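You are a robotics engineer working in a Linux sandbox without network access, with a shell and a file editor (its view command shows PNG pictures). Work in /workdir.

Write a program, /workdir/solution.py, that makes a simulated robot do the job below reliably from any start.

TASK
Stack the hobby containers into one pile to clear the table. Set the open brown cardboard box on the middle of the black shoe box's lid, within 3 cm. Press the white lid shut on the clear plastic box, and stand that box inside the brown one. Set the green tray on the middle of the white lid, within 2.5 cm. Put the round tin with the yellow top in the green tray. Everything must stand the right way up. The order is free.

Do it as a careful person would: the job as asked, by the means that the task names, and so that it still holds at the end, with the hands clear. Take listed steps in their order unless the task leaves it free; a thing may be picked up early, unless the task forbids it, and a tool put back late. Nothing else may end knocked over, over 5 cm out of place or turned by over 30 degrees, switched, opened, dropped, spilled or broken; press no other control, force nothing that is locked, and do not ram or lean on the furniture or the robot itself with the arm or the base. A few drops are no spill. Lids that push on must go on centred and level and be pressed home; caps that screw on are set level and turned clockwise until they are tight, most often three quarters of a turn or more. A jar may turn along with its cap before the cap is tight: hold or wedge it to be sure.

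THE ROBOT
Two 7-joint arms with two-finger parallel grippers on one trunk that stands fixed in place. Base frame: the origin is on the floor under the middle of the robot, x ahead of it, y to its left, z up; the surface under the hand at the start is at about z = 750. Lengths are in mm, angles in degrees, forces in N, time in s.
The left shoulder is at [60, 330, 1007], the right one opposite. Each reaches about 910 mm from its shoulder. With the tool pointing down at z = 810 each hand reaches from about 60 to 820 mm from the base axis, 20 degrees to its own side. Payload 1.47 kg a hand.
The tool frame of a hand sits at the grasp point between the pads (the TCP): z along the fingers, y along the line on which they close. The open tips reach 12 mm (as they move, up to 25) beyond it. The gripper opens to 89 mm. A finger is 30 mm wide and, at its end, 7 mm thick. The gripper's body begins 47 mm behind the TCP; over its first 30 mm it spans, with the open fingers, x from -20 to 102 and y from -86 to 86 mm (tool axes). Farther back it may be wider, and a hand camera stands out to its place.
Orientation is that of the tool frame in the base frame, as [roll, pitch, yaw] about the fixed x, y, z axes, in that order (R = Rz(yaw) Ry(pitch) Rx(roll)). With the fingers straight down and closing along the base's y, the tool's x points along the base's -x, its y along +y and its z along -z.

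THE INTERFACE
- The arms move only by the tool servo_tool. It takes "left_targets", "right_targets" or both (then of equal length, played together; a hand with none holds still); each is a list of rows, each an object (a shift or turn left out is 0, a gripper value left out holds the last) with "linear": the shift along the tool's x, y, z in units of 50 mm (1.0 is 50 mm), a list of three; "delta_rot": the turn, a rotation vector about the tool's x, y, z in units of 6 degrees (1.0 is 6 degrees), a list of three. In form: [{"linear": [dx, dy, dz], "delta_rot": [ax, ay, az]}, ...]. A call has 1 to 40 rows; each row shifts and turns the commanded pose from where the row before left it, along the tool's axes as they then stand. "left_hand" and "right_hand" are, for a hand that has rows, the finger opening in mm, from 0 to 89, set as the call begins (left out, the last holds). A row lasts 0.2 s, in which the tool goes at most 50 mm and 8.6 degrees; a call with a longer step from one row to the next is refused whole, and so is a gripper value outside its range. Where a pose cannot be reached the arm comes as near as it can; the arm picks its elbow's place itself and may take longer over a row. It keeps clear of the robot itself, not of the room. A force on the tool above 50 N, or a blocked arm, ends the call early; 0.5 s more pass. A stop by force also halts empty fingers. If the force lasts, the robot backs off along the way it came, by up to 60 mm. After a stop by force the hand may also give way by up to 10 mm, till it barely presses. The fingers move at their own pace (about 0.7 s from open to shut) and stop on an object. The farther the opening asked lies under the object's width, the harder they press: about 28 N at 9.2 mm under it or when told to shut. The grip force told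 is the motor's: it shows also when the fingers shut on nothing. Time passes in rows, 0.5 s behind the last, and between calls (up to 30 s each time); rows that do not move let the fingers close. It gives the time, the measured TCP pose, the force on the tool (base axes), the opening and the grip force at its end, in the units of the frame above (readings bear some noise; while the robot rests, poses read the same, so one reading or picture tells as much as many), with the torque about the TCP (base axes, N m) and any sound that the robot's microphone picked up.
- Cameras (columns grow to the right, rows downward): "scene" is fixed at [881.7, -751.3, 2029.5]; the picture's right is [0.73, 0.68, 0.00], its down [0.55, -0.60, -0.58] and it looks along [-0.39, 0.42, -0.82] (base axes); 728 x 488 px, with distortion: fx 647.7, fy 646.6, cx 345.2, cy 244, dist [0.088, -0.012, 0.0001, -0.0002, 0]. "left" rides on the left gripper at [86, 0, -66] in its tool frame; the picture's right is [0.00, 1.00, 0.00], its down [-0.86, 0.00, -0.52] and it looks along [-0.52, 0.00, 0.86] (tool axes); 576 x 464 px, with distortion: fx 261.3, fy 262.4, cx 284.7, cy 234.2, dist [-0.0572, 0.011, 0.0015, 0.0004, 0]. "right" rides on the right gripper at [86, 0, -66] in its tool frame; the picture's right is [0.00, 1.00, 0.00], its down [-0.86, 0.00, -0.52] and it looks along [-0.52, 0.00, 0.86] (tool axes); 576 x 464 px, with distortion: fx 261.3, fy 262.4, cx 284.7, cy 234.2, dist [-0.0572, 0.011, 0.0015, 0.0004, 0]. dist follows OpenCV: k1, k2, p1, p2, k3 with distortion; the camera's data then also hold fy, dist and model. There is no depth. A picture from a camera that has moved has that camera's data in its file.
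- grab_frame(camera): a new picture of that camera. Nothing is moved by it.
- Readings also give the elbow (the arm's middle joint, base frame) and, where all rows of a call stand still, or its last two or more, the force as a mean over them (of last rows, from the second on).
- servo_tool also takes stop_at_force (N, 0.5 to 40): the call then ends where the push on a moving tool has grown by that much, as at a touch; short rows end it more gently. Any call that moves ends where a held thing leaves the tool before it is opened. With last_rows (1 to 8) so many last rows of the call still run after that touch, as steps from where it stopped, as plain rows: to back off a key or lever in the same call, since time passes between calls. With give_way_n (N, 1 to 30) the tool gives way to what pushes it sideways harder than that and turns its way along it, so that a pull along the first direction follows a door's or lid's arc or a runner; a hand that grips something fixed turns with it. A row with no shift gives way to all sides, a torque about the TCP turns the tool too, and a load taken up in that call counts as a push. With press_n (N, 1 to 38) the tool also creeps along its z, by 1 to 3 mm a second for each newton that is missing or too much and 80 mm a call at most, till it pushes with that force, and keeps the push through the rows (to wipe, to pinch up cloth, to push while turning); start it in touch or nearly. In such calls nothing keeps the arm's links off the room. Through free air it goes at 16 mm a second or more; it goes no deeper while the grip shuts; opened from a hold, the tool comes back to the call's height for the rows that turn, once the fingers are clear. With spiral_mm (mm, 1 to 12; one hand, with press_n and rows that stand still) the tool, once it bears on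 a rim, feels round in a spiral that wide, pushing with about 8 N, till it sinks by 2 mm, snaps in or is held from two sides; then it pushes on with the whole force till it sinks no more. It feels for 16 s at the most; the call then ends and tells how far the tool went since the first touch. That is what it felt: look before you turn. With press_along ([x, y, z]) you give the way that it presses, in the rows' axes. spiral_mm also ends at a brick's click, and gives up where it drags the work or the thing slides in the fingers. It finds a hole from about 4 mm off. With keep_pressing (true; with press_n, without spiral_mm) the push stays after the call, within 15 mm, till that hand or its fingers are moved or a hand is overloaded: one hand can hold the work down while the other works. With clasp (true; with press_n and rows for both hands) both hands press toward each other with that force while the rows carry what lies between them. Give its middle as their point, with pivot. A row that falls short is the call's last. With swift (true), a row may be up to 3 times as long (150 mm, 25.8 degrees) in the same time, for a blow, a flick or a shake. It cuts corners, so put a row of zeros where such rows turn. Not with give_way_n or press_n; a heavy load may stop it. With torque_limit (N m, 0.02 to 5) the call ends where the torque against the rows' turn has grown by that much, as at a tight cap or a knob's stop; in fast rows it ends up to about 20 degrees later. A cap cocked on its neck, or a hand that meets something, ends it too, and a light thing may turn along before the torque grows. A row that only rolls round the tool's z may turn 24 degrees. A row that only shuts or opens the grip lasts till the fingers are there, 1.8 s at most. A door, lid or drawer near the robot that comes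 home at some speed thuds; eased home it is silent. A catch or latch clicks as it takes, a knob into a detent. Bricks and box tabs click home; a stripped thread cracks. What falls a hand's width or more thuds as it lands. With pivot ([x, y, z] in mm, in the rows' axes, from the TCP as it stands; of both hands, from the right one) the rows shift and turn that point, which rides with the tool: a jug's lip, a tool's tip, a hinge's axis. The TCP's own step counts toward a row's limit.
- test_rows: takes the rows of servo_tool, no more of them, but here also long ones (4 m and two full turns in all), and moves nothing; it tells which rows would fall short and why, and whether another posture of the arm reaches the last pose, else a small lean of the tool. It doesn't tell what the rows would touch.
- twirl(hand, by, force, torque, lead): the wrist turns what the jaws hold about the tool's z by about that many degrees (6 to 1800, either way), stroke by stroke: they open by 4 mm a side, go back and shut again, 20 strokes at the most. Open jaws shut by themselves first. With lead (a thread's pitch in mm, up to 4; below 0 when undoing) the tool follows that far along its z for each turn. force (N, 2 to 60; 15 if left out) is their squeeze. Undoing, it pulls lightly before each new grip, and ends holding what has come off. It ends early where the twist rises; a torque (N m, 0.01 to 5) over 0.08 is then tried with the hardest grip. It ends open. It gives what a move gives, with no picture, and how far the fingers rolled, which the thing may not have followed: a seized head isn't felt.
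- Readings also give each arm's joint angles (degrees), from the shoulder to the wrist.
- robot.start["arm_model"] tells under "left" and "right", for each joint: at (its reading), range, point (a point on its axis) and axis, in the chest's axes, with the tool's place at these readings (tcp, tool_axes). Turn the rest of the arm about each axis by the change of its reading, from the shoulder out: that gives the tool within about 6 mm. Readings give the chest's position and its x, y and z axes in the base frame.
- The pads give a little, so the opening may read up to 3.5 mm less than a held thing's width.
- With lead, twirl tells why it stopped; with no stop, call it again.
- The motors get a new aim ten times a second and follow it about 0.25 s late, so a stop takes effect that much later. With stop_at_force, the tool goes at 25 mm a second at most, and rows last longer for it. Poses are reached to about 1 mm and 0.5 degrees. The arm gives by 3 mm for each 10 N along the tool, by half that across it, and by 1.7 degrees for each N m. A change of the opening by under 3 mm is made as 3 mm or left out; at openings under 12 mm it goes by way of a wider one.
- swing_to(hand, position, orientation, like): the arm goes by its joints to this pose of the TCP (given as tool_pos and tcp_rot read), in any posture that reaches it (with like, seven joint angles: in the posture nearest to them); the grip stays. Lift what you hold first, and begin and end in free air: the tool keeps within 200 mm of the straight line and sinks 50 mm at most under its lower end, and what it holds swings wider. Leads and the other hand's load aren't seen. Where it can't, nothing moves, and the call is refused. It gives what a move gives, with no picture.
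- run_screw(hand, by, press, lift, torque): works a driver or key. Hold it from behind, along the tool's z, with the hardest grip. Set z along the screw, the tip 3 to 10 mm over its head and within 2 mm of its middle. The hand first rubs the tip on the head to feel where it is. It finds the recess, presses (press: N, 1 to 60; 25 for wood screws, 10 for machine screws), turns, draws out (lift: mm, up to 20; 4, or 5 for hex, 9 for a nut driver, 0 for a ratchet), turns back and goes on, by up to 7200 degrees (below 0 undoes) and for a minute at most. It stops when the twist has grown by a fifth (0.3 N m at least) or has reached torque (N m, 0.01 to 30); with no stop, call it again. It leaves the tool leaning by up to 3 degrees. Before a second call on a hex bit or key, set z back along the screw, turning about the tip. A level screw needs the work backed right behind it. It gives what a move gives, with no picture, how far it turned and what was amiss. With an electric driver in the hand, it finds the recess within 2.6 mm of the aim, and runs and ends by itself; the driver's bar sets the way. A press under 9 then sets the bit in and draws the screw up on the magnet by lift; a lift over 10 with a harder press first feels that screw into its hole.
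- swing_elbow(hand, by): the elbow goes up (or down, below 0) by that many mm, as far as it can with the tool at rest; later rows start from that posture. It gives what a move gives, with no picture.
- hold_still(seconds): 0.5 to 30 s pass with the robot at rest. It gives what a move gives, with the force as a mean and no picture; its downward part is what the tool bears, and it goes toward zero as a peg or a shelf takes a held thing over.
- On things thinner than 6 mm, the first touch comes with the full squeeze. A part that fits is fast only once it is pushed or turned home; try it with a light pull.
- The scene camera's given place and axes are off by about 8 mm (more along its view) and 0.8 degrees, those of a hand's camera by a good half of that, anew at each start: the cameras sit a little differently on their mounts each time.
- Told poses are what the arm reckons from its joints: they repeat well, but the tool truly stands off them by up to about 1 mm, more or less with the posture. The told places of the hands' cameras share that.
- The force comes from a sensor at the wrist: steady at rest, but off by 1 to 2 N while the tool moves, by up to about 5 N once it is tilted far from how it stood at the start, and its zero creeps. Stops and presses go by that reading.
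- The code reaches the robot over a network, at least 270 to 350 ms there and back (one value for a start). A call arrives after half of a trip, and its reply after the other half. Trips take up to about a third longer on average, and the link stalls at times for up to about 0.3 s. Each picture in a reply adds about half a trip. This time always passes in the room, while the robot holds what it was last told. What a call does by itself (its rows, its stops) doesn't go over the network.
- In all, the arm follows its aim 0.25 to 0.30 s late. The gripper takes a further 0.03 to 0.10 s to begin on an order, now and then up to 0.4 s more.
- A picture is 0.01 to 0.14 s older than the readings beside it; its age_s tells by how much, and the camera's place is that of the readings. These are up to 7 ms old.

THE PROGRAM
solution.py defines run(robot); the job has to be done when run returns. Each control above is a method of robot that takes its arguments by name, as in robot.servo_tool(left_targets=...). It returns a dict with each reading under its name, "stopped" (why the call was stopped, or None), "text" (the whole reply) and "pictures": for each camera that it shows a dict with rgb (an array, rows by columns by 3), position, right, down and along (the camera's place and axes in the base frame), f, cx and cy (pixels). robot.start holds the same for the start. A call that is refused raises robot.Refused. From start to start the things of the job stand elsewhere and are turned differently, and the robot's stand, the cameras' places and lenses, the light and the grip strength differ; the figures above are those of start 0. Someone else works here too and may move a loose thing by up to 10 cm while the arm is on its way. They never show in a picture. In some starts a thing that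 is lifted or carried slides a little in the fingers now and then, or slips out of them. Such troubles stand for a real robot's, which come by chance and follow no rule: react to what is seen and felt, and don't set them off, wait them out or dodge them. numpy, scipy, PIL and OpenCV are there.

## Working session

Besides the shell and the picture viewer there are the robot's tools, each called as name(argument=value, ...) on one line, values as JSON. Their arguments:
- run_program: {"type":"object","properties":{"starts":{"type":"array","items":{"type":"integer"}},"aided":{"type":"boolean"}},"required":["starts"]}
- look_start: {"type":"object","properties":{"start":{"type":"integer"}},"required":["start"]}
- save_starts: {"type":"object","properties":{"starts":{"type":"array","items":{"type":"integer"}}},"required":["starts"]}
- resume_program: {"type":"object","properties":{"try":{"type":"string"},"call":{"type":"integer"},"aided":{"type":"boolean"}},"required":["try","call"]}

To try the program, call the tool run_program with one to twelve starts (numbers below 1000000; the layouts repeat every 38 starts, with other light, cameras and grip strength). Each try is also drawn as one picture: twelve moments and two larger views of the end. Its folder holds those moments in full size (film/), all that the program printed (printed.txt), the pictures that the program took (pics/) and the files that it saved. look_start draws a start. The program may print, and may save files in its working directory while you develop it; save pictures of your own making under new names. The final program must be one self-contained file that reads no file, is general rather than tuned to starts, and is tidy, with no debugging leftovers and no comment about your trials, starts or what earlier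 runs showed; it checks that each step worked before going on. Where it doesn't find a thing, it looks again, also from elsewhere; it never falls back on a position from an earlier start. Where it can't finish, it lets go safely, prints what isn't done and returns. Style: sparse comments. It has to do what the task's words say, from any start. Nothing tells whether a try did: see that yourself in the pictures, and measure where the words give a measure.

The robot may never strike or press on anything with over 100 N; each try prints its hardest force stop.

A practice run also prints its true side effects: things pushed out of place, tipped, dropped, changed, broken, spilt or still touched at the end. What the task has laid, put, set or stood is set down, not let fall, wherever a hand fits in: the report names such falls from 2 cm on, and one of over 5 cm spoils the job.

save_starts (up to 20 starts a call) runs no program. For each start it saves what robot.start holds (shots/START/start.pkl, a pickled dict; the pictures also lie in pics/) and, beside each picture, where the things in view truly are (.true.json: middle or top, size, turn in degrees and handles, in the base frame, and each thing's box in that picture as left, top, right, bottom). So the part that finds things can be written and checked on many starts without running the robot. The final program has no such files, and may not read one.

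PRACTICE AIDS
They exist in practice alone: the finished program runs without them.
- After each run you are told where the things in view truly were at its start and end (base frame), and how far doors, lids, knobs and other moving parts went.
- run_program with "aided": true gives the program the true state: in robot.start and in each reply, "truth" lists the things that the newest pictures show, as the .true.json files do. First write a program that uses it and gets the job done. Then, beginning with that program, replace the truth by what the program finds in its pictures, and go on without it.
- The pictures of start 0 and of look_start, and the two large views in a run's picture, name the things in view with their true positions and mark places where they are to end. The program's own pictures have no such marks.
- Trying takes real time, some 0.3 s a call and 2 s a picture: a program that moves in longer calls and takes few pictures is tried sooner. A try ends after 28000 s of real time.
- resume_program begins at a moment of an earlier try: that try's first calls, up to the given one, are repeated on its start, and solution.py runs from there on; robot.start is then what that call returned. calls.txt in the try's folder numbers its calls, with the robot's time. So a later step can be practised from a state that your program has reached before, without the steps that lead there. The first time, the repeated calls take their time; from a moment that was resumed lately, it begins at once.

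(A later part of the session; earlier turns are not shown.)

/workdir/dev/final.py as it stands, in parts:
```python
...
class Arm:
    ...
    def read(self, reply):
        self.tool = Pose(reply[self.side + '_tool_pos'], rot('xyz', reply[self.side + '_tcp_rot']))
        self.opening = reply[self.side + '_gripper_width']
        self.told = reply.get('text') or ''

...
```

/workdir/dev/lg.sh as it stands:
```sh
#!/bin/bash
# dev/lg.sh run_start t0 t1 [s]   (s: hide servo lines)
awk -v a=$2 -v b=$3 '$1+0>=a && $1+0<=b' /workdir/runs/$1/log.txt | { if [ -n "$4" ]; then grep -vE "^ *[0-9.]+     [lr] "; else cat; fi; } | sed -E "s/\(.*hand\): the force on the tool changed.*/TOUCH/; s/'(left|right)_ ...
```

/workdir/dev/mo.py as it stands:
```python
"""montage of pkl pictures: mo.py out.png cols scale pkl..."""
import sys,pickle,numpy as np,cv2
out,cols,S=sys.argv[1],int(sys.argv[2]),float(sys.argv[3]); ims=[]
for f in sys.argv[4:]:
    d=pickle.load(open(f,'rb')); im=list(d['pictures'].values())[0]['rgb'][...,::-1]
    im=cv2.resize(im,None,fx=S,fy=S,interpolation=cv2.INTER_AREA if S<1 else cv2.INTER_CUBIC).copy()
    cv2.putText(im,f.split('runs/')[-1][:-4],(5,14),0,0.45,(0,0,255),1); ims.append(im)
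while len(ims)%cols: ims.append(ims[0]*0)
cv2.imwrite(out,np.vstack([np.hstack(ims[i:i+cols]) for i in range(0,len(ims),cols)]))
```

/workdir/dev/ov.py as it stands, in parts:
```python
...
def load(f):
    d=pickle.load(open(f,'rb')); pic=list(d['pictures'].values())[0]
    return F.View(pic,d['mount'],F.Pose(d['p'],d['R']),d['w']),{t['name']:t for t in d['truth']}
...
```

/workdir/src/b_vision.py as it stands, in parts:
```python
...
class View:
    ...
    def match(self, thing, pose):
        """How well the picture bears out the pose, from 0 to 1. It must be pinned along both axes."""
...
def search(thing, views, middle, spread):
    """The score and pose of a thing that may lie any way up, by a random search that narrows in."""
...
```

```bash
cd /workdir && dev/lg.sh 033_start4 595 745 | grep -v "   r \| r 1" | cut -c1-150
```

```text
 595.1 l 3 {h: 89.0} [466.0, 90.7, 1069.3] [-180.0, -0.1, -73.5] F [-0.2, 0.8, -0.5] w 86.8 
 595.1 SAY Trying again: the round tin was DROPPED.
 596.5 l 3 {h: 86.0} [466.0, 90.7, 1069.3] [-180.0, -0.1, -73.5] F [-0.11, 0.62, -0.33] w 86.8 
 598.7 l 7 [466.1, 91.3, 1144.7] [-180.0, -0.1, -73.5] F [0.1, 0.3, -0.4] w 86.8 
 598.7 LETGO
 601.0 l 7 [417.3, -3.3, 1169.7] [-180.0, -0.1, -120.0] F [0.0, 0.7, -0.4] w 86.8 
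 604.6 l 12 [544.5, 52.7, 1169.8] [-179.9, 0.2, -30.0] F [0.1, 0.7, -0.4] w 86.8 
 608.4 l 12 [526.7, 188.1, 1170.3] [180.0, -0.1, 60.3] F [0.1, 0.5, 0.1] w 86.8 
 608.4 SEARCH 87 round tin 0.60 [374.1, 65.6, 914.9] y-48.7 t41.1 ERR [136.0, 58.9, 14.0] 0.0 (true t90)
 612.0 l 6 [366.1, 65.6, 1125.4] [179.8, -0.2, 69.0] F [0.3, 0.6, -0.3] w 86.8 
 616.3 l 15 [366.1, 66.0, 1125.8] [179.7, -0.1, -40.7] F [0.3, 0.5, -0.3] w 86.8 
 620.6 l 15 [365.5, 66.2, 1126.0] [179.9, -0.2, -150.6] F [-0.1, 0.6, -0.2] w 86.8 
 620.6 SEARCH 90 round tin 0.62 [338.6, 51.7, 900.0] y-81.7 t103.0 ERR [152.7, 72.3, -12.7] 0.0 (true t90)
 620.6 FOLLOW 91 survey green tray 0.95 [447.0, 58.8, 939.0] y176.4 t0.0 ERR [-0.0, 0.8, -1.0] 0.4 (true t0)
 620.6 SURVEY round tin misses 0 [362.0, 51.9, 894.6] y-81.7 t77.0 ERR [152.7, 72.3, -12.7] 0.0 (true t90)
 628.9 l 30 [480.4, 480.5, 1200.6] [-180.0, 0.0, 90.2] F [-0.2, 0.8, -0.5] w 86.8 
 632.7 l 12 [339.7, 450.2, 1100.8] [180.0, -0.3, -0.1] F [0.2, 0.5, -0.2] w 86.8 
 639.6 OPTION left 29 lean 37.0 cost 18.4 land 0.0 lean 40.0 [456.9, 345.0, 776.2] z 1052.4
 639.6 CAN True
 644.2 l 13 {h: 89.0} [290.8, 53.1, 961.3] [178.7, -36.9, 1.8] F [-0.1, 0.8, 0.0] w 86.8 
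 645.5 l 2 [292.6, 52.0, 962.6] [178.6, -36.9, 1.3] F [-0.2, 1.0, -0.1] w 86.8 
 649.8 l 19 {'saf': 3} [328.8, 51.6, 913.4] [178.7, -36.9, 1.8] F [-0.3, 1.0, -0.1] w 86.8 row 18 TOUCH
 649.8 SAY Trying again: the round tin is not free to be gripped.
 651.2 l 3 {h: 89.0} [328.9, 51.3, 913.6] [178.6, -36.9, 1.8] F [-0.2, 0.86, -0.21] w 86.8 
 653.4 l 7 [284.2, 52.6, 974.1] [178.6, -36.9, 1.8] F [-0.2, 0.9, -0.6] w 86.8 
 653.4 LETGO
 659.0 l 24 [287.4, -29.1, 1170.1] [179.9, -0.2, -132.5] F [0.0, 0.9, -0.6] w 86.8 
 662.7 l 12 [442.9, -22.9, 1169.8] [180.0, -0.3, -42.5] F [0.4, 0.9, -0.4] w 86.8 
 666.4 l 12 [437.5, 133.1, 1170.1] [-179.8, -0.1, 47.1] F [0.3, 0.9, -0.7] w 86.8 
 666.4 SEARCH 95 round tin 0.59 [522.5, -7.5, 878.2] y-105.9 t77.8 ERR [-26.9, 140.8, -29.3] 0.0 (true t90)
 670.5 l 9 [339.7, 449.5, 1099.5] [179.8, -0.2, 0.1] F [0.0, 0.8, 0.1] w 86.8 
 683.9 SEARCH 98 round tin 0.39 [510.4, -28.2, 883.6] y143.1 t138.1 ERR [-7.0, 154.3, -35.3] 0.0 (true t90)
 692.8 l 16 [383.3, -32.4, 1169.3] [179.6, 0.0, -125.0] F [-0.3, 0.5, -0.5] w 86.8 
 696.6 l 12 [518.0, 10.1, 1169.9] [180.0, 0.0, -34.9] F [0.0, 0.5, -0.4] w 86.8 
 700.3 l 12 [510.4, 149.0, 1169.7] [179.8, 0.2, 54.7] F [-0.2, 0.8, -0.4] w 86.8 
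 700.3 SEARCH 101 round tin 0.54 [497.3, 132.0, 902.3] y-7.4 t70.1 ERR [2.2, -11.4, -3.6] 0.0 (true t90)
 703.8 l 5 [497.1, 142.8, 1108.8] [-179.9, -0.1, 86.8] F [-0.2, 1.0, -0.2] w 86.8 
 708.1 l 15 [497.4, 143.3, 1109.0] [-180.0, -0.2, -22.9] F [0.0, 0.6, -0.7] w 86.8 
 712.4 l 15 [497.4, 143.2, 1108.9] [-179.9, -0.1, -133.1] F [0.0, 0.9, -0.4] w 86.8 
 712.4 SEARCH 104 round tin 0.74 [502.2, 124.2, 909.3] y-5.3 t83.5 ERR [-2.1, -4.0, 0.7] 0.0 (true t90)
 712.4 FOLLOW 105 survey green tray 0.93 [449.5, 57.3, 939.0] y177.3 t0.0 ERR [1.6, -0.6, -1.0] 1.3 (true t0)
 712.4 SURVEY round tin misses 1 [502.2, 124.2, 909.3] y-5.3 t83.5 ERR [-2.1, -4.0, 0.7] 0.0 (true t90)
 720.4 l 28 [480.7, 480.2, 1201.8] [-180.0, -0.1, 89.8] F [-0.1, 0.9, -0.5] w 86.8 
 724.1 l 12 [340.5, 449.7, 1100.2] [-179.9, -0.2, 0.0] F [0.1, 0.8, -0.3] w 86.8 
 731.1 OPTION left 131 lean 43.5 cost 31.5 land 0.0 lean 40.0 [436.9, 405.5, 776.2] z 1039.2
 731.1 CAN True
 737.1 l 19 {h: 89.0} [498.4, 202.3, 968.2] [-179.4, -43.7, -88.8] F [-0.1, 0.7, -0.3] w 86.8 
 738.3 l 2 [499.6, 201.5, 968.8] [-178.5, -43.3, -89.9] F [-0.2, 0.9, -0.5] w 86.8 
 742.6 l 19 {'saf': 3} [501.0, 158.5, 922.4] [-178.9, -43.3, -89.8] F [0.0, 0.8, -0.6] w 86.8 row 17 TOUCH
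 742.6 SAY Trying again: the round tin is not free to be gripped.
 744.1 l 3 {h: 89.0} [501.2, 158.5, 922.6] [-178.8, -43.3, -89.9] F [-0.09, 0.74, -0.49] w 86.8 
```

```bash
cd /workdir && cat > dev/boxpos.py <<'E'
import sys,glob,pickle,numpy as np
last=None
for f in sorted(glob.glob(f'/workdir/runs/{sys.argv[1]}/s*.pkl')):
    tr={t['name']:t for t in pickle.load(open(f,'rb'))['truth']}
    c=tr.get(sys.argv[2] if len(sys.argv)>2 else 'kit box',{}).get('centre')
    if c is not None and (last is None or np.linalg.norm(np.subtract(c,last))>3): print(f.split('/')[-1],c); last=c
E
python dev/boxpos.py 033_start4 | tail -12; python dev/boxpos.py 033_start8 | tail -6;  python dev/boxpos.py 033_start7 | tail -4; dev/lg.sh 033_start4 920 1015 | grep -v SEARCH | cut -c1-150; dev/lg.sh 033_start4 1633 1654 | cut -c1-150
```

```text
s000_overviews.pkl [376.0, 388.0, 768.0]
s017_put.pkl [438.0, 48.0, 933.0]
s018_inspect.pkl [439.0, 48.0, 888.0]
s143_survey.pkl [421.0, 28.0, 888.0]
s173_survey.pkl [422.0, 24.0, 888.0]
s214_survey.pkl [421.0, 20.0, 888.0]
s223_survey.pkl [421.0, 14.0, 888.0]
s000_overviews.pkl [396.0, 361.0, 768.0]
s015_confirm.pkl [406.0, 417.0, 768.0]
s021_put.pkl [399.0, 100.0, 933.0]
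s022_inspect.pkl [402.0, 99.0, 888.0]
s000_overviews.pkl [361.0, 337.0, 768.0]
s017_put.pkl [389.0, -1.0, 933.0]
s018_inspect.pkl [389.0, 0.0, 888.0]
s023_survey.pkl [394.0, -25.0, 888.0]
 924.8 l 19 {h: 89.0} [525.3, 213.3, 952.4] [130.0, -32.6, -49.5] F [-0.1, 0.9, -0.3] w 86.8 
 926.1 l 2 [525.3, 213.2, 952.8] [130.1, -32.6, -50.1] F [-0.3, 0.6, -0.4] w 86.8 
 931.0 l 20 {'saf': 3} [498.5, 155.5, 912.0] [130.2, -32.6, -49.6] F [0.9, 1.7, 0.5] w 87.2 
 932.8 l 3 {h: 60.0} [497.8, 155.3, 911.2] [130.2, -32.6, -49.6] F [0.36, 1.39, -0.46] w 60.4 
 932.8 SAY Trying again: the round tin is not between the fingers.
 934.6 l 3 {h: 89.0} [497.8, 155.3, 911.2] [130.2, -32.6, -49.6] F [-0.12, 0.99, -0.42] w 88.8 
 936.9 l 7 [524.7, 211.7, 952.3] [130.2, -32.7, -49.6] F [-0.1, 1.0, -0.4] w 88.8 
 936.9 LETGO
 941.3 l 17 [452.6, 22.9, 1169.6] [-180.0, 0.2, -115.4] F [-0.6, 1.0, -0.4] w 88.8 
 945.0 l 12 [565.8, 91.0, 1168.8] [179.6, 0.1, -25.4] F [-0.5, 1.2, -0.3] w 88.8 
 948.8 l 12 [546.1, 222.4, 1170.9] [-180.0, -0.3, 65.0] F [-0.3, 1.0, -0.5] w 88.8 
 953.3 l 9 [269.2, 38.2, 1077.6] [-179.8, 0.2, 55.8] F [-0.4, 1.3, 0.1] w 88.8 
 957.6 l 15 [271.1, 38.1, 1076.1] [179.9, -0.1, -54.4] F [-0.4, 1.2, -0.2] w 88.8 
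 962.0 l 15 [271.3, 38.1, 1076.1] [180.0, 0.0, -164.3] F [-0.4, 1.2, -0.3] w 88.8 
 966.0 l 6 [385.2, -32.7, 1170.1] [-179.9, 0.2, -125.0] F [-0.6, 1.0, -0.4] w 88.8 
 969.1 l 12 [486.2, 1.6, 1170.9] [179.9, 0.1, -56.4] F [-0.5, 0.8, -0.4] w 88.8 
 970.2 l 4 {'saf': 12} [491.5, 4.3, 1171.8] [179.7, -0.5, -52.5] F [-0.5, 0.9, -0.4] w 88.8 
 970.2 SAY Trying again: the left arm did not get through.
 973.5 l 12 [194.2, -27.2, 1169.2] [-179.8, 0.1, -142.7] F [-0.2, 1.1, 0.1] w 88.8 
 977.1 l 12 [349.0, -50.5, 1169.4] [179.7, 0.1, -52.6] F [-0.4, 1.0, -0.1] w 88.8 
 980.9 l 12 [370.5, 104.9, 1171.0] [179.9, -0.2, 37.0] F [-0.6, 1.0, -0.5] w 88.8 
 985.6 l 9 [340.1, 450.3, 1099.8] [-180.0, -0.2, 0.1] F [-0.4, 1.1, -0.2] w 88.8 
 990.8 r 22 [265.4, -3.5, 1055.4] [-179.9, 0.1, 167.8] F [0.4, -0.1, -0.1] w 20.0 
 995.1 r 15 [266.7, -2.9, 1058.6] [180.0, 0.2, 57.8] F [0.3, 0.1, -0.2] w 20.0 
 999.4 r 15 [266.5, -2.7, 1057.2] [-179.9, 0.1, -52.3] F [0.2, 0.0, -0.2] w 20.0 
1004.5 r 12 [340.5, -450.2, 1099.7] [-179.9, 0.1, 0.1] F [0.3, 0.1, -0.1] w 20.0 
1008.6 l 16 [385.6, -33.7, 1169.7] [179.5, 0.0, -124.9] F [-0.6, 0.9, -0.5] w 88.8 
1011.7 l 12 [489.3, 1.8, 1170.7] [-180.0, -0.6, -54.1] F [-0.7, 1.0, -0.9] w 88.8 
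1012.8 l 4 {'saf': 12} [493.3, 4.1, 1171.1] [179.5, -0.9, -51.4] F [-0.5, 0.8, -0.3] w 88.8 
1012.8 SAY Trying again: the left arm did not get through.
1633.7 l 20 {'saf': 3} [484.9, 99.2, 965.8] [172.6, -0.6, -1.9] F [-0.3, 1.1, 0.0] w 50.0 row 12 TOUCH
1633.7 SAY Trying again: the round tin is not free to be gripped.
1635.1 l 3 {h: 50.0} [484.9, 99.2, 965.8] [172.6, -0.6, -1.9] F [-0.25, 0.83, -0.27] w 50.0 
1637.1 l 6 [484.0, 108.7, 1040.8] [172.7, -0.6, -1.9] F [-0.4, 0.8, -1.0] w 50.0 
1637.1 LETGO
1641.2 l 16 [427.8, -15.3, 1168.5] [-179.6, 0.2, -120.5] F [-0.4, 0.8, -0.8] w 50.0 
1644.5 l 12 [522.8, 36.5, 1170.1] [179.9, 0.1, -45.9] F [-0.4, 0.9, -1.1] w 50.0 
1645.6 l 3 {'saf': 12} [528.9, 40.1, 1170.4] [179.9, 0.1, -41.4] F [0.0, 0.7, -0.9] w 50.0 
1645.6 SAY Trying again: the left arm did not get through.
1648.7 l 11 [428.6, -14.9, 1169.9] [-179.7, 0.0, -120.5] F [-0.3, 1.0, -0.8] w 50.0 
1652.2 l 12 [533.4, 43.6, 1170.3] [179.7, -0.4, -36.8] F [-0.4, 1.1, -0.6] w 50.0 
1653.2 l 2 {'saf': 12} [535.5, 44.5, 1169.7] [179.8, -0.3, -35.3] F [-0.5, 0.6, -0.9] w 50.0 
1653.2 SAY Trying again: the left arm did not get through.
```

```bash
cd /workdir && dev/lg.sh 033_start8 55 118 s | cut -c1-150; python dev/mo.py dev/m.png 3 0.8 runs/033_start8/s01[23]_* runs/033_start8/s01[67]_* runs/033_start8/s021_* runs/033_start8/s022_*
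```

```text
 55.6 SEE 11 calibrate brown box 0.57 [397.1, 361.8, 750.0] y26.7 t0.0 ERR [-1.3, -0.3, -0.0] 0.7 (true t0)
 55.6 CAL left [-6.5, 1.03, -4.44, -0.19, 0.46, 0.42] [395.4, 361.6, 750.0] y26.6 t0.0 ERR [0.3, -0.9, -0.0] 0.6 (true t0)
 55.6 SEE 6 overviews black shoe box 0.94 [441.5, 101.0, 750.0] y0.3 t0.0 ERR [1.5, 1.0, -0.0] 0.3 (true t0)
 61.0 SEE 12 inspect black shoe box 0.68 [409.4, 100.7, 750.0] y0.3 t0.0 ERR [-30.6, 0.7, -0.0] 0.3 (true t0)
 64.2 SEE 13 inspect brown box 1.00 [395.3, 361.5, 750.0] y26.6 t0.0 ERR [0.4, -0.8, -0.0] 0.6 (true t0)
 64.2 PLAN brown box left [20.0, 105.5, 36.0] head 26.6 tilt 0.0
 66.4 SEE 14 confirm brown box 0.96 [395.7, 361.1, 750.0] y26.7 t0.0 ERR [0.2, -0.3, 0.0] 0.7 (true t0)
 69.6 SEE 15 confirm brown box 0.81 [420.6, 429.6, 757.4] y116.3 t0.6 ERR [-18.9, -4.9, 7.4] -89.7 (true t0)
 69.6 SAY Trying again: the brown box has been moved.
 72.5 LETGO
 76.0 FOLLOW 16 inspect black shoe box 0.75 [401.5, 100.8, 750.0] y0.3 t0.0 ERR [-38.5, 0.8, -0.0] 0.3 (true t0)
 79.3 SEE 17 inspect brown box 0.99 [404.6, 417.5, 750.0] y26.2 t0.0 ERR [1.0, -1.0, -0.0] 0.2 (true t0)
 79.3 PLAN brown box left [-20.0, -105.5, 36.0] head 26.2 tilt 0.0
 81.8 SEE 18 confirm brown box 0.99 [405.1, 417.5, 750.0] y-153.8 t0.0 ERR [0.6, -0.8, -0.0] 0.2 (true t0)
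 85.0 SEE 19 confirm brown box 0.76 [405.4, 416.6, 750.0] y26.1 t0.0 ERR [0.7, 0.1, 0.0] 0.1 (true t0)
 92.0 TRACK 20 take brown box 0.78 [406.8, 416.2, 750.1] y-153.3 t0.0 ERR [0.6, 0.6, 0.1] -0.3 (true t0)
 100.1 TRACK 21 put brown box 0.78 [398.9, 100.7, 912.6] y179.9 t0.9 ERR [0.1, -0.5, -2.4] -0.1 (true t0)
 100.1 FOLLOW 21 put black shoe box 0.00 NONE
 110.8 LETGO
 113.2 SEE 22 inspect brown box 0.83 [402.9, 101.0, 870.0] y-179.7 t0.0 ERR [-0.9, -2.0, -0.0] 0.3 (true t0)
 113.2 FOLLOW 22 inspect black shoe box 0.00 NONE
```

View /workdir/dev/m.png

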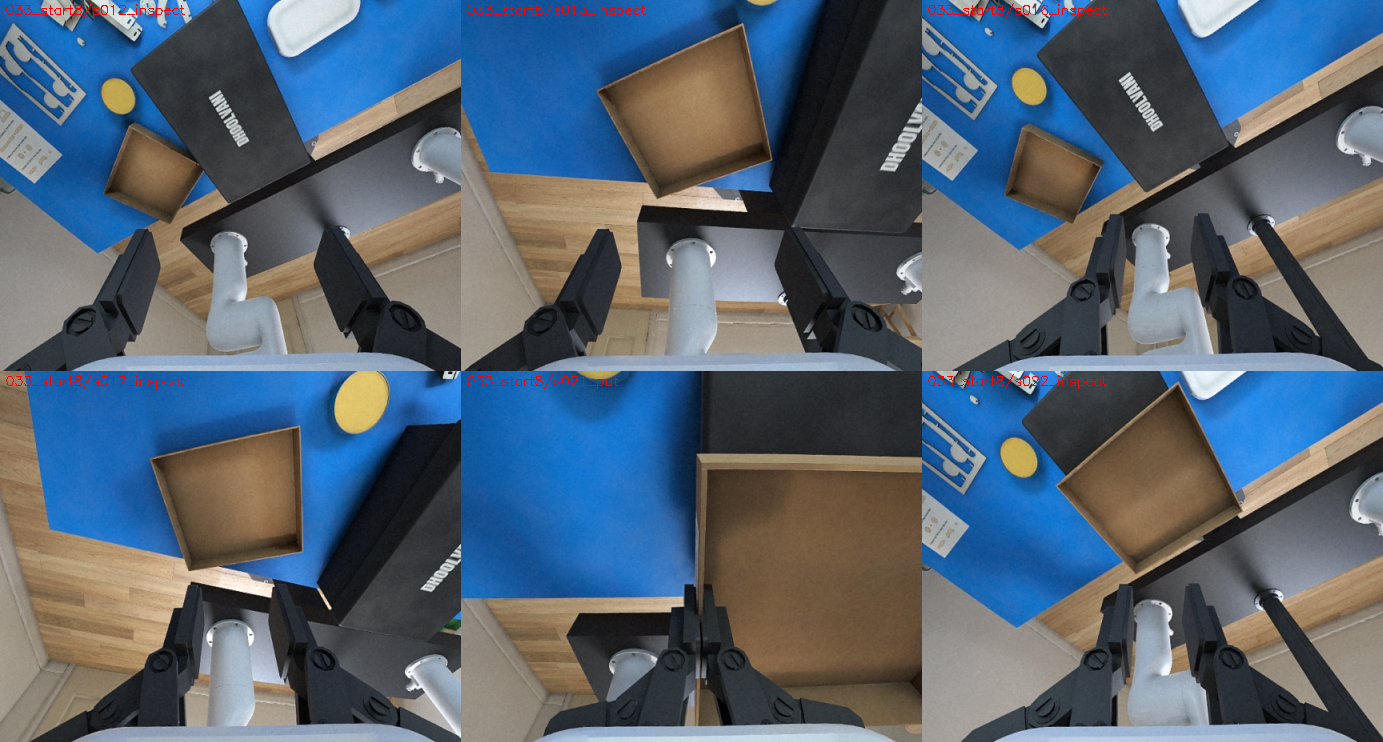

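```bash
cd /workdir && python - <<'E'
import glob,re,numpy as np,pickle
rows=[]
for d in sorted(glob.glob('runs/02[1-9]_*')+glob.glob('runs/03*')):
    try: L=open(d+'/log.txt').read()
    except: continue
    for m in re.finditer(r'(SEE|FOLLOW) \d+ (\w+) black shoe box (\S+) .*ERR \[([-\d., ]+)\]',L):
        rows.append((d[5:],m[1],m[2],float(m[3]),eval(m[4])))
import collections
G=collections.defaultdict(list)
for r in rows: G[r[1:3]].append(r)
for k,v in G.items():
    e=np.array([np.hypot(*r[4][:2]) for r in v]); print(k,len(v),'match',np.percentile([r[3] for r in v],[0,10,50]).round(2),'err',np.percentile(e,[50,90,100]).round(1),[(r[0],r[3],r[4]) for r in v if np.hypot(*r[4][:2])>5][:6])
mv=collections.Counter()
for d in sorted(glob.glob('runs/02[1-4]_*')+glob.glob('runs/03[13]*')):
    L=open(d+'/log.txt').read()
    for m in re.findall(r'the ([\w ]+) (?:has been moved|is no longer where)',L): mv[m]+=1
    fs=sorted(glob.glob(d+'/s*.pkl'))
    a,b=({t['name']:t for t in pickle.load(open(f,'rb'))['truth']} for f in (fs[8],fs[-1]))
    if 'box lid' in a and np.linalg.norm(np.subtract(a['box lid']['centre'],b['box lid']['centre']))>6: print(d,a['box lid']['centre'],b['box lid']['centre'])
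print(mv)
E
```

```text
('SEE', 'overviews') 57 match [0.8  0.84 0.92] err [ 1.9  5.7 32.3] [('021_start3', 0.8, (-4.2, 28.0, 19.2)), ('022_start12', 0.81, (0.3, 32.3, 20.4)), ('022_start4', 0.96, (5.4, -2.0, -0.0)), ('023_start15', 0.91, (3.4, -15.9, -11.4)), ('031_start24', 0.81, (-5.0, 31.4, 20.6)), ('031_start32', 0.82, (0.1, 14.4, 17.7))]
('SEE', 'inspect') 49 match [0.67 0.75 0.86] err [ 1.2  1.8 30.6] [('033_start8', 0.68, (-30.6, 0.7, -0.0))]
('FOLLOW', 'put') 12 match [0.56 0.61 0.64] err [2.1 3.2 4.3] []
('FOLLOW', 'inspect') 18 match [0.52 0.53 0.61] err [ 1.7  3.3 38.5] [('033_start8', 0.75, (-38.5, 0.8, -0.0))]
runs/033_start4 [440.0, 50.0, 852.0] [442.0, 41.0, 852.0]
Counter({'clear box': 16, 'brown box': 8, 'green tray': 3, 'round tin': 2})
```

```bash
cd /workdir && python dev/mo.py dev/m.png 3 0.8 runs/033_start4/s08[789]_* runs/033_start4/s10[456]_*
```

```text
(no output)
```

View /workdir/dev/m.png

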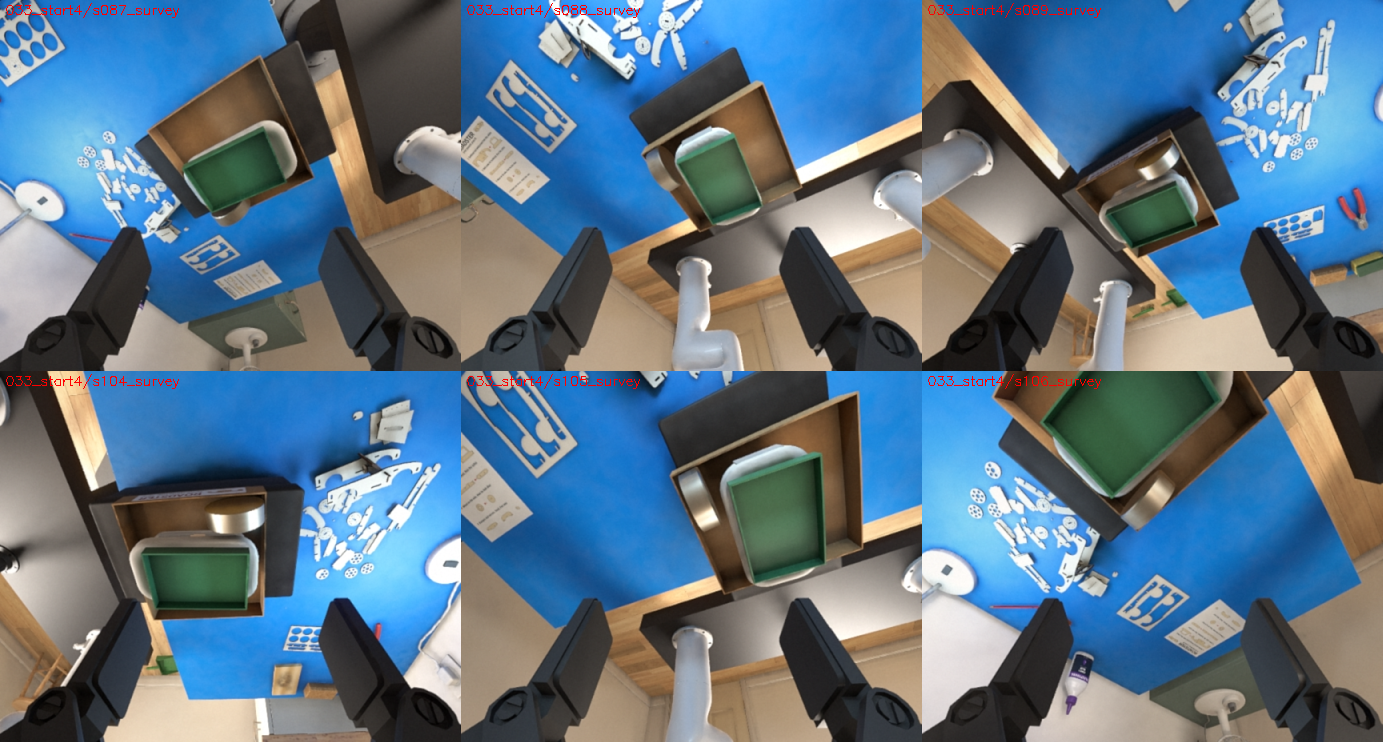

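```bash
cd /workdir && python - <<'E'
import glob,re,numpy as np,pickle
N={'brown box':'kit box','clear box':'lidded parts box','white lid':'lid','green tray':'parts tray','round tin':'tin of beeswax'}
for d in sorted(glob.glob('runs/02[1-4]_*')+glob.glob('runs/03[123]*')):
    L=open(d+'/log.txt').read().split('\n'); t0=None
    for i,l in enumerate(L):
        if re.search(r'TRACK \d+ (pick|take)',l) or 'CAN True' in l: t0=float(l[:6]); m0=None; j0=i
        if 'slipped out' in l and t0:
            name=re.search(r'the ([\w ]+) slipped',l)[1]
            sv=[x for x in L[j0:i] if re.match(r' *[\d.]+     [lr] ',x)]
            P=[np.array(eval(re.search(r'\[([-\d., ]+)\]',x)[1])) for x in sv]
            nxt=[int(m[1]) for x in L[i:i+60] for m in [re.search(r'(?:SEE|SEARCH) (\d+)',x)] if m]
            c=None
            if nxt:
                fs=sorted(glob.glob(d+'/s*.pkl')); k=min(nxt[0]+2,len(fs)-1)
                tr={t['name']:t for t in pickle.load(open(fs[k],'rb'))['truth']}[N[name]]; c=(tr['centre'],tr['tilt'])
            print(d[5:],name[-4:],'dt %.1f'%(float(l[:6])-t0),'n',len(sv),'z%.0f'%P[-1][2],'went %.0f'%np.linalg.norm((P[-1]-P[0])[:2]),c)
E
```

```text
021_start0  box dt 4.0 n 2 z928 went 1 ([392.0, -445.0, 780.0], 0)
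021_start2  tin dt 4.5 n 2 z960 went 1 ([578.0, 379.0, 762.0], 0)
021_start3  lid dt 5.1 n 2 z1014 went 1 ([556.0, -193.0, 767.0], 169)
022_start10  tin dt 3.7 n 2 z887 went 1 ([605.0, 227.0, 762.0], 0)
022_start11  lid dt 3.5 n 2 z867 went 1 ([516.0, -231.0, 763.0], 3)
022_start2  lid dt 4.1 n 2 z910 went 20 ([511.0, -121.0, 763.0], 3)
022_start2 tray dt 4.6 n 2 z970 went 32 ([725.0, -154.0, 758.0], 0)
022_start2  tin dt 4.8 n 2 z892 went 1 ([587.0, 289.0, 762.0], 0)
022_start2  tin dt 4.0 n 2 z900 went 1 ([586.0, 289.0, 762.0], 0)
022_start2  tin dt 8.4 n 3 z1022 went 145 ([509.0, 178.0, 903.0], 37)
023_start17  tin dt 3.8 n 2 z886 went 1 ([563.0, 313.0, 762.0], 0)
023_start22  lid dt 8.1 n 3 z1024 went 255 ([465.0, 56.0, 906.0], 11)
023_start22  lid dt 10.1 n 4 z993 went 46 None
023_start22  lid dt 14.0 n 6 z1063 went 45 None
024_start0  lid dt 14.1 n 6 z1099 went 312 ([551.0, -264.0, 760.0], 178)
024_start0  tin dt 11.7 n 5 z1099 went 267 ([475.0, 201.0, 762.0], 0)
024_start0 tray dt 12.1 n 5 z1099 went 450 ([722.0, -180.0, 758.0], 0)
024_start0 tray dt 12.0 n 5 z1100 went 444 ([718.0, -184.0, 758.0], 0)
024_start0 tray dt 11.8 n 5 z1099 went 438 ([718.0, -204.0, 758.0], 0)
024_start0  box dt 11.4 n 5 z1100 went 90 None
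024_start10  tin dt 11.6 n 5 z1100 went 348 ([643.0, 221.0, 762.0], 0)
024_start10 tray dt 10.5 n 4 z1099 went 464 ([713.0, -217.0, 758.0], 0)
024_start10 tray dt 11.6 n 5 z1100 went 463 ([713.0, -165.0, 758.0], 0)
024_start10  lid dt 10.4 n 4 z1100 went 327 ([565.0, -175.0, 763.0], 3)
024_start10 tray dt 10.2 n 4 z1100 went 455 ([712.0, -166.0, 758.0], 0)
024_start10  tin dt 11.7 n 5 z1100 went 378 ([644.0, 220.0, 762.0], 0)
024_start11  box dt 11.3 n 5 z1099 went 167 ([472.0, -520.0, 780.0], 0)
024_start11  lid dt 22.0 n 8 z1100 went 313 ([524.0, -230.0, 763.0], 3)
024_start11  lid dt 17.4 n 7 z1100 went 315 ([523.0, -319.0, 990.0], 4)
024_start17  lid dt 21.6 n 8 z1101 went 587 ([480.0, -126.0, 763.0], 3)
024_start17 tray dt 10.7 n 5 z1100 went 227 ([515.0, -344.0, 758.0], 0)
024_start17  lid dt 12.8 n 5 z1101 went 585 ([470.0, -115.0, 763.0], 3)
024_start2  tin dt 18.5 n 7 z1099 went 297 ([587.0, 288.0, 762.0], 0)
024_start2 tray dt 12.8 n 5 z1101 went 479 ([711.0, -157.0, 758.0], 0)
024_start2  lid dt 12.5 n 5 z1100 went 621 ([479.0, -119.0, 763.0], 3)
024_start2 tray dt 12.1 n 5 z1100 went 503 ([708.0, -146.0, 758.0], 0)
024_start2  tin dt 11.8 n 5 z1099 went 296 ([625.0, 245.0, 762.0], 180)
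024_start2 tray dt 12.9 n 5 z1099 went 453 ([700.0, -143.0, 758.0], 0)
024_start2  lid dt 12.6 n 5 z1101 went 600 ([497.0, -107.0, 763.0], 3)
024_start2  box dt 11.6 n 5 z1099 went 110 ([485.0, -416.0, 780.0], 0)
024_start2 tray dt 11.5 n 4 z1100 went 447 ([699.0, -144.0, 758.0], 0)
024_start2  lid dt 12.9 n 5 z1100 went 593 ([605.0, -101.0, 768.0], 170)
024_start2  box dt 17.7 n 7 z1099 went 112 ([498.0, -470.0, 780.0], 0)
024_start22  tin dt 13.9 n 6 z1101 went 369 ([577.0, 342.0, 787.0], 90)
024_start22 tray dt 12.8 n 5 z1100 went 445 ([716.0, -209.0, 758.0], 0)
024_start22  lid dt 17.9 n 7 z1100 went 306 ([514.0, -229.0, 763.0], 3)
024_start22  box dt 11.9 n 5 z1100 went 156 ([422.0, -559.0, 780.0], 0)
024_start22  box dt 12.1 n 5 z1100 went 155 ([417.0, -560.0, 780.0], 0)
024_start22 tray dt 12.4 n 5 z1101 went 426 ([718.0, -230.0, 758.0], 0)
024_start3  box dt 11.0 n 5 z1100 went 109 ([377.0, -563.0, 791.0], 81)
024_start3  lid dt 19.4 n 7 z1100 went 314 ([455.0, -180.0, 763.0], 3)
024_start3  lid dt 12.5 n 5 z1100 went 278 ([344.0, -198.0, 758.0], 180)
031_start33  box dt 6.9 n 3 z985 went 119 ([337.0, -623.0, 780.0], 0)
032_start2  box dt 3.9 n 2 z886 went 2 ([410.0, 459.0, 768.0], 0)
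032_start2 tray dt 2.2 n 1 z791 went 0 ([699.0, -144.0, 758.0], 0)
032_start2  tin dt 20.6 n 7 z939 went 125 ([596.0, 294.0, 762.0], 180)
032_start2  tin dt 15.9 n 6 z839 went 31 ([594.0, 302.0, 762.0], 180)
032_start2  tin dt 20.2 n 7 z835 went 125 ([527.0, 381.0, 762.0], 0)
```

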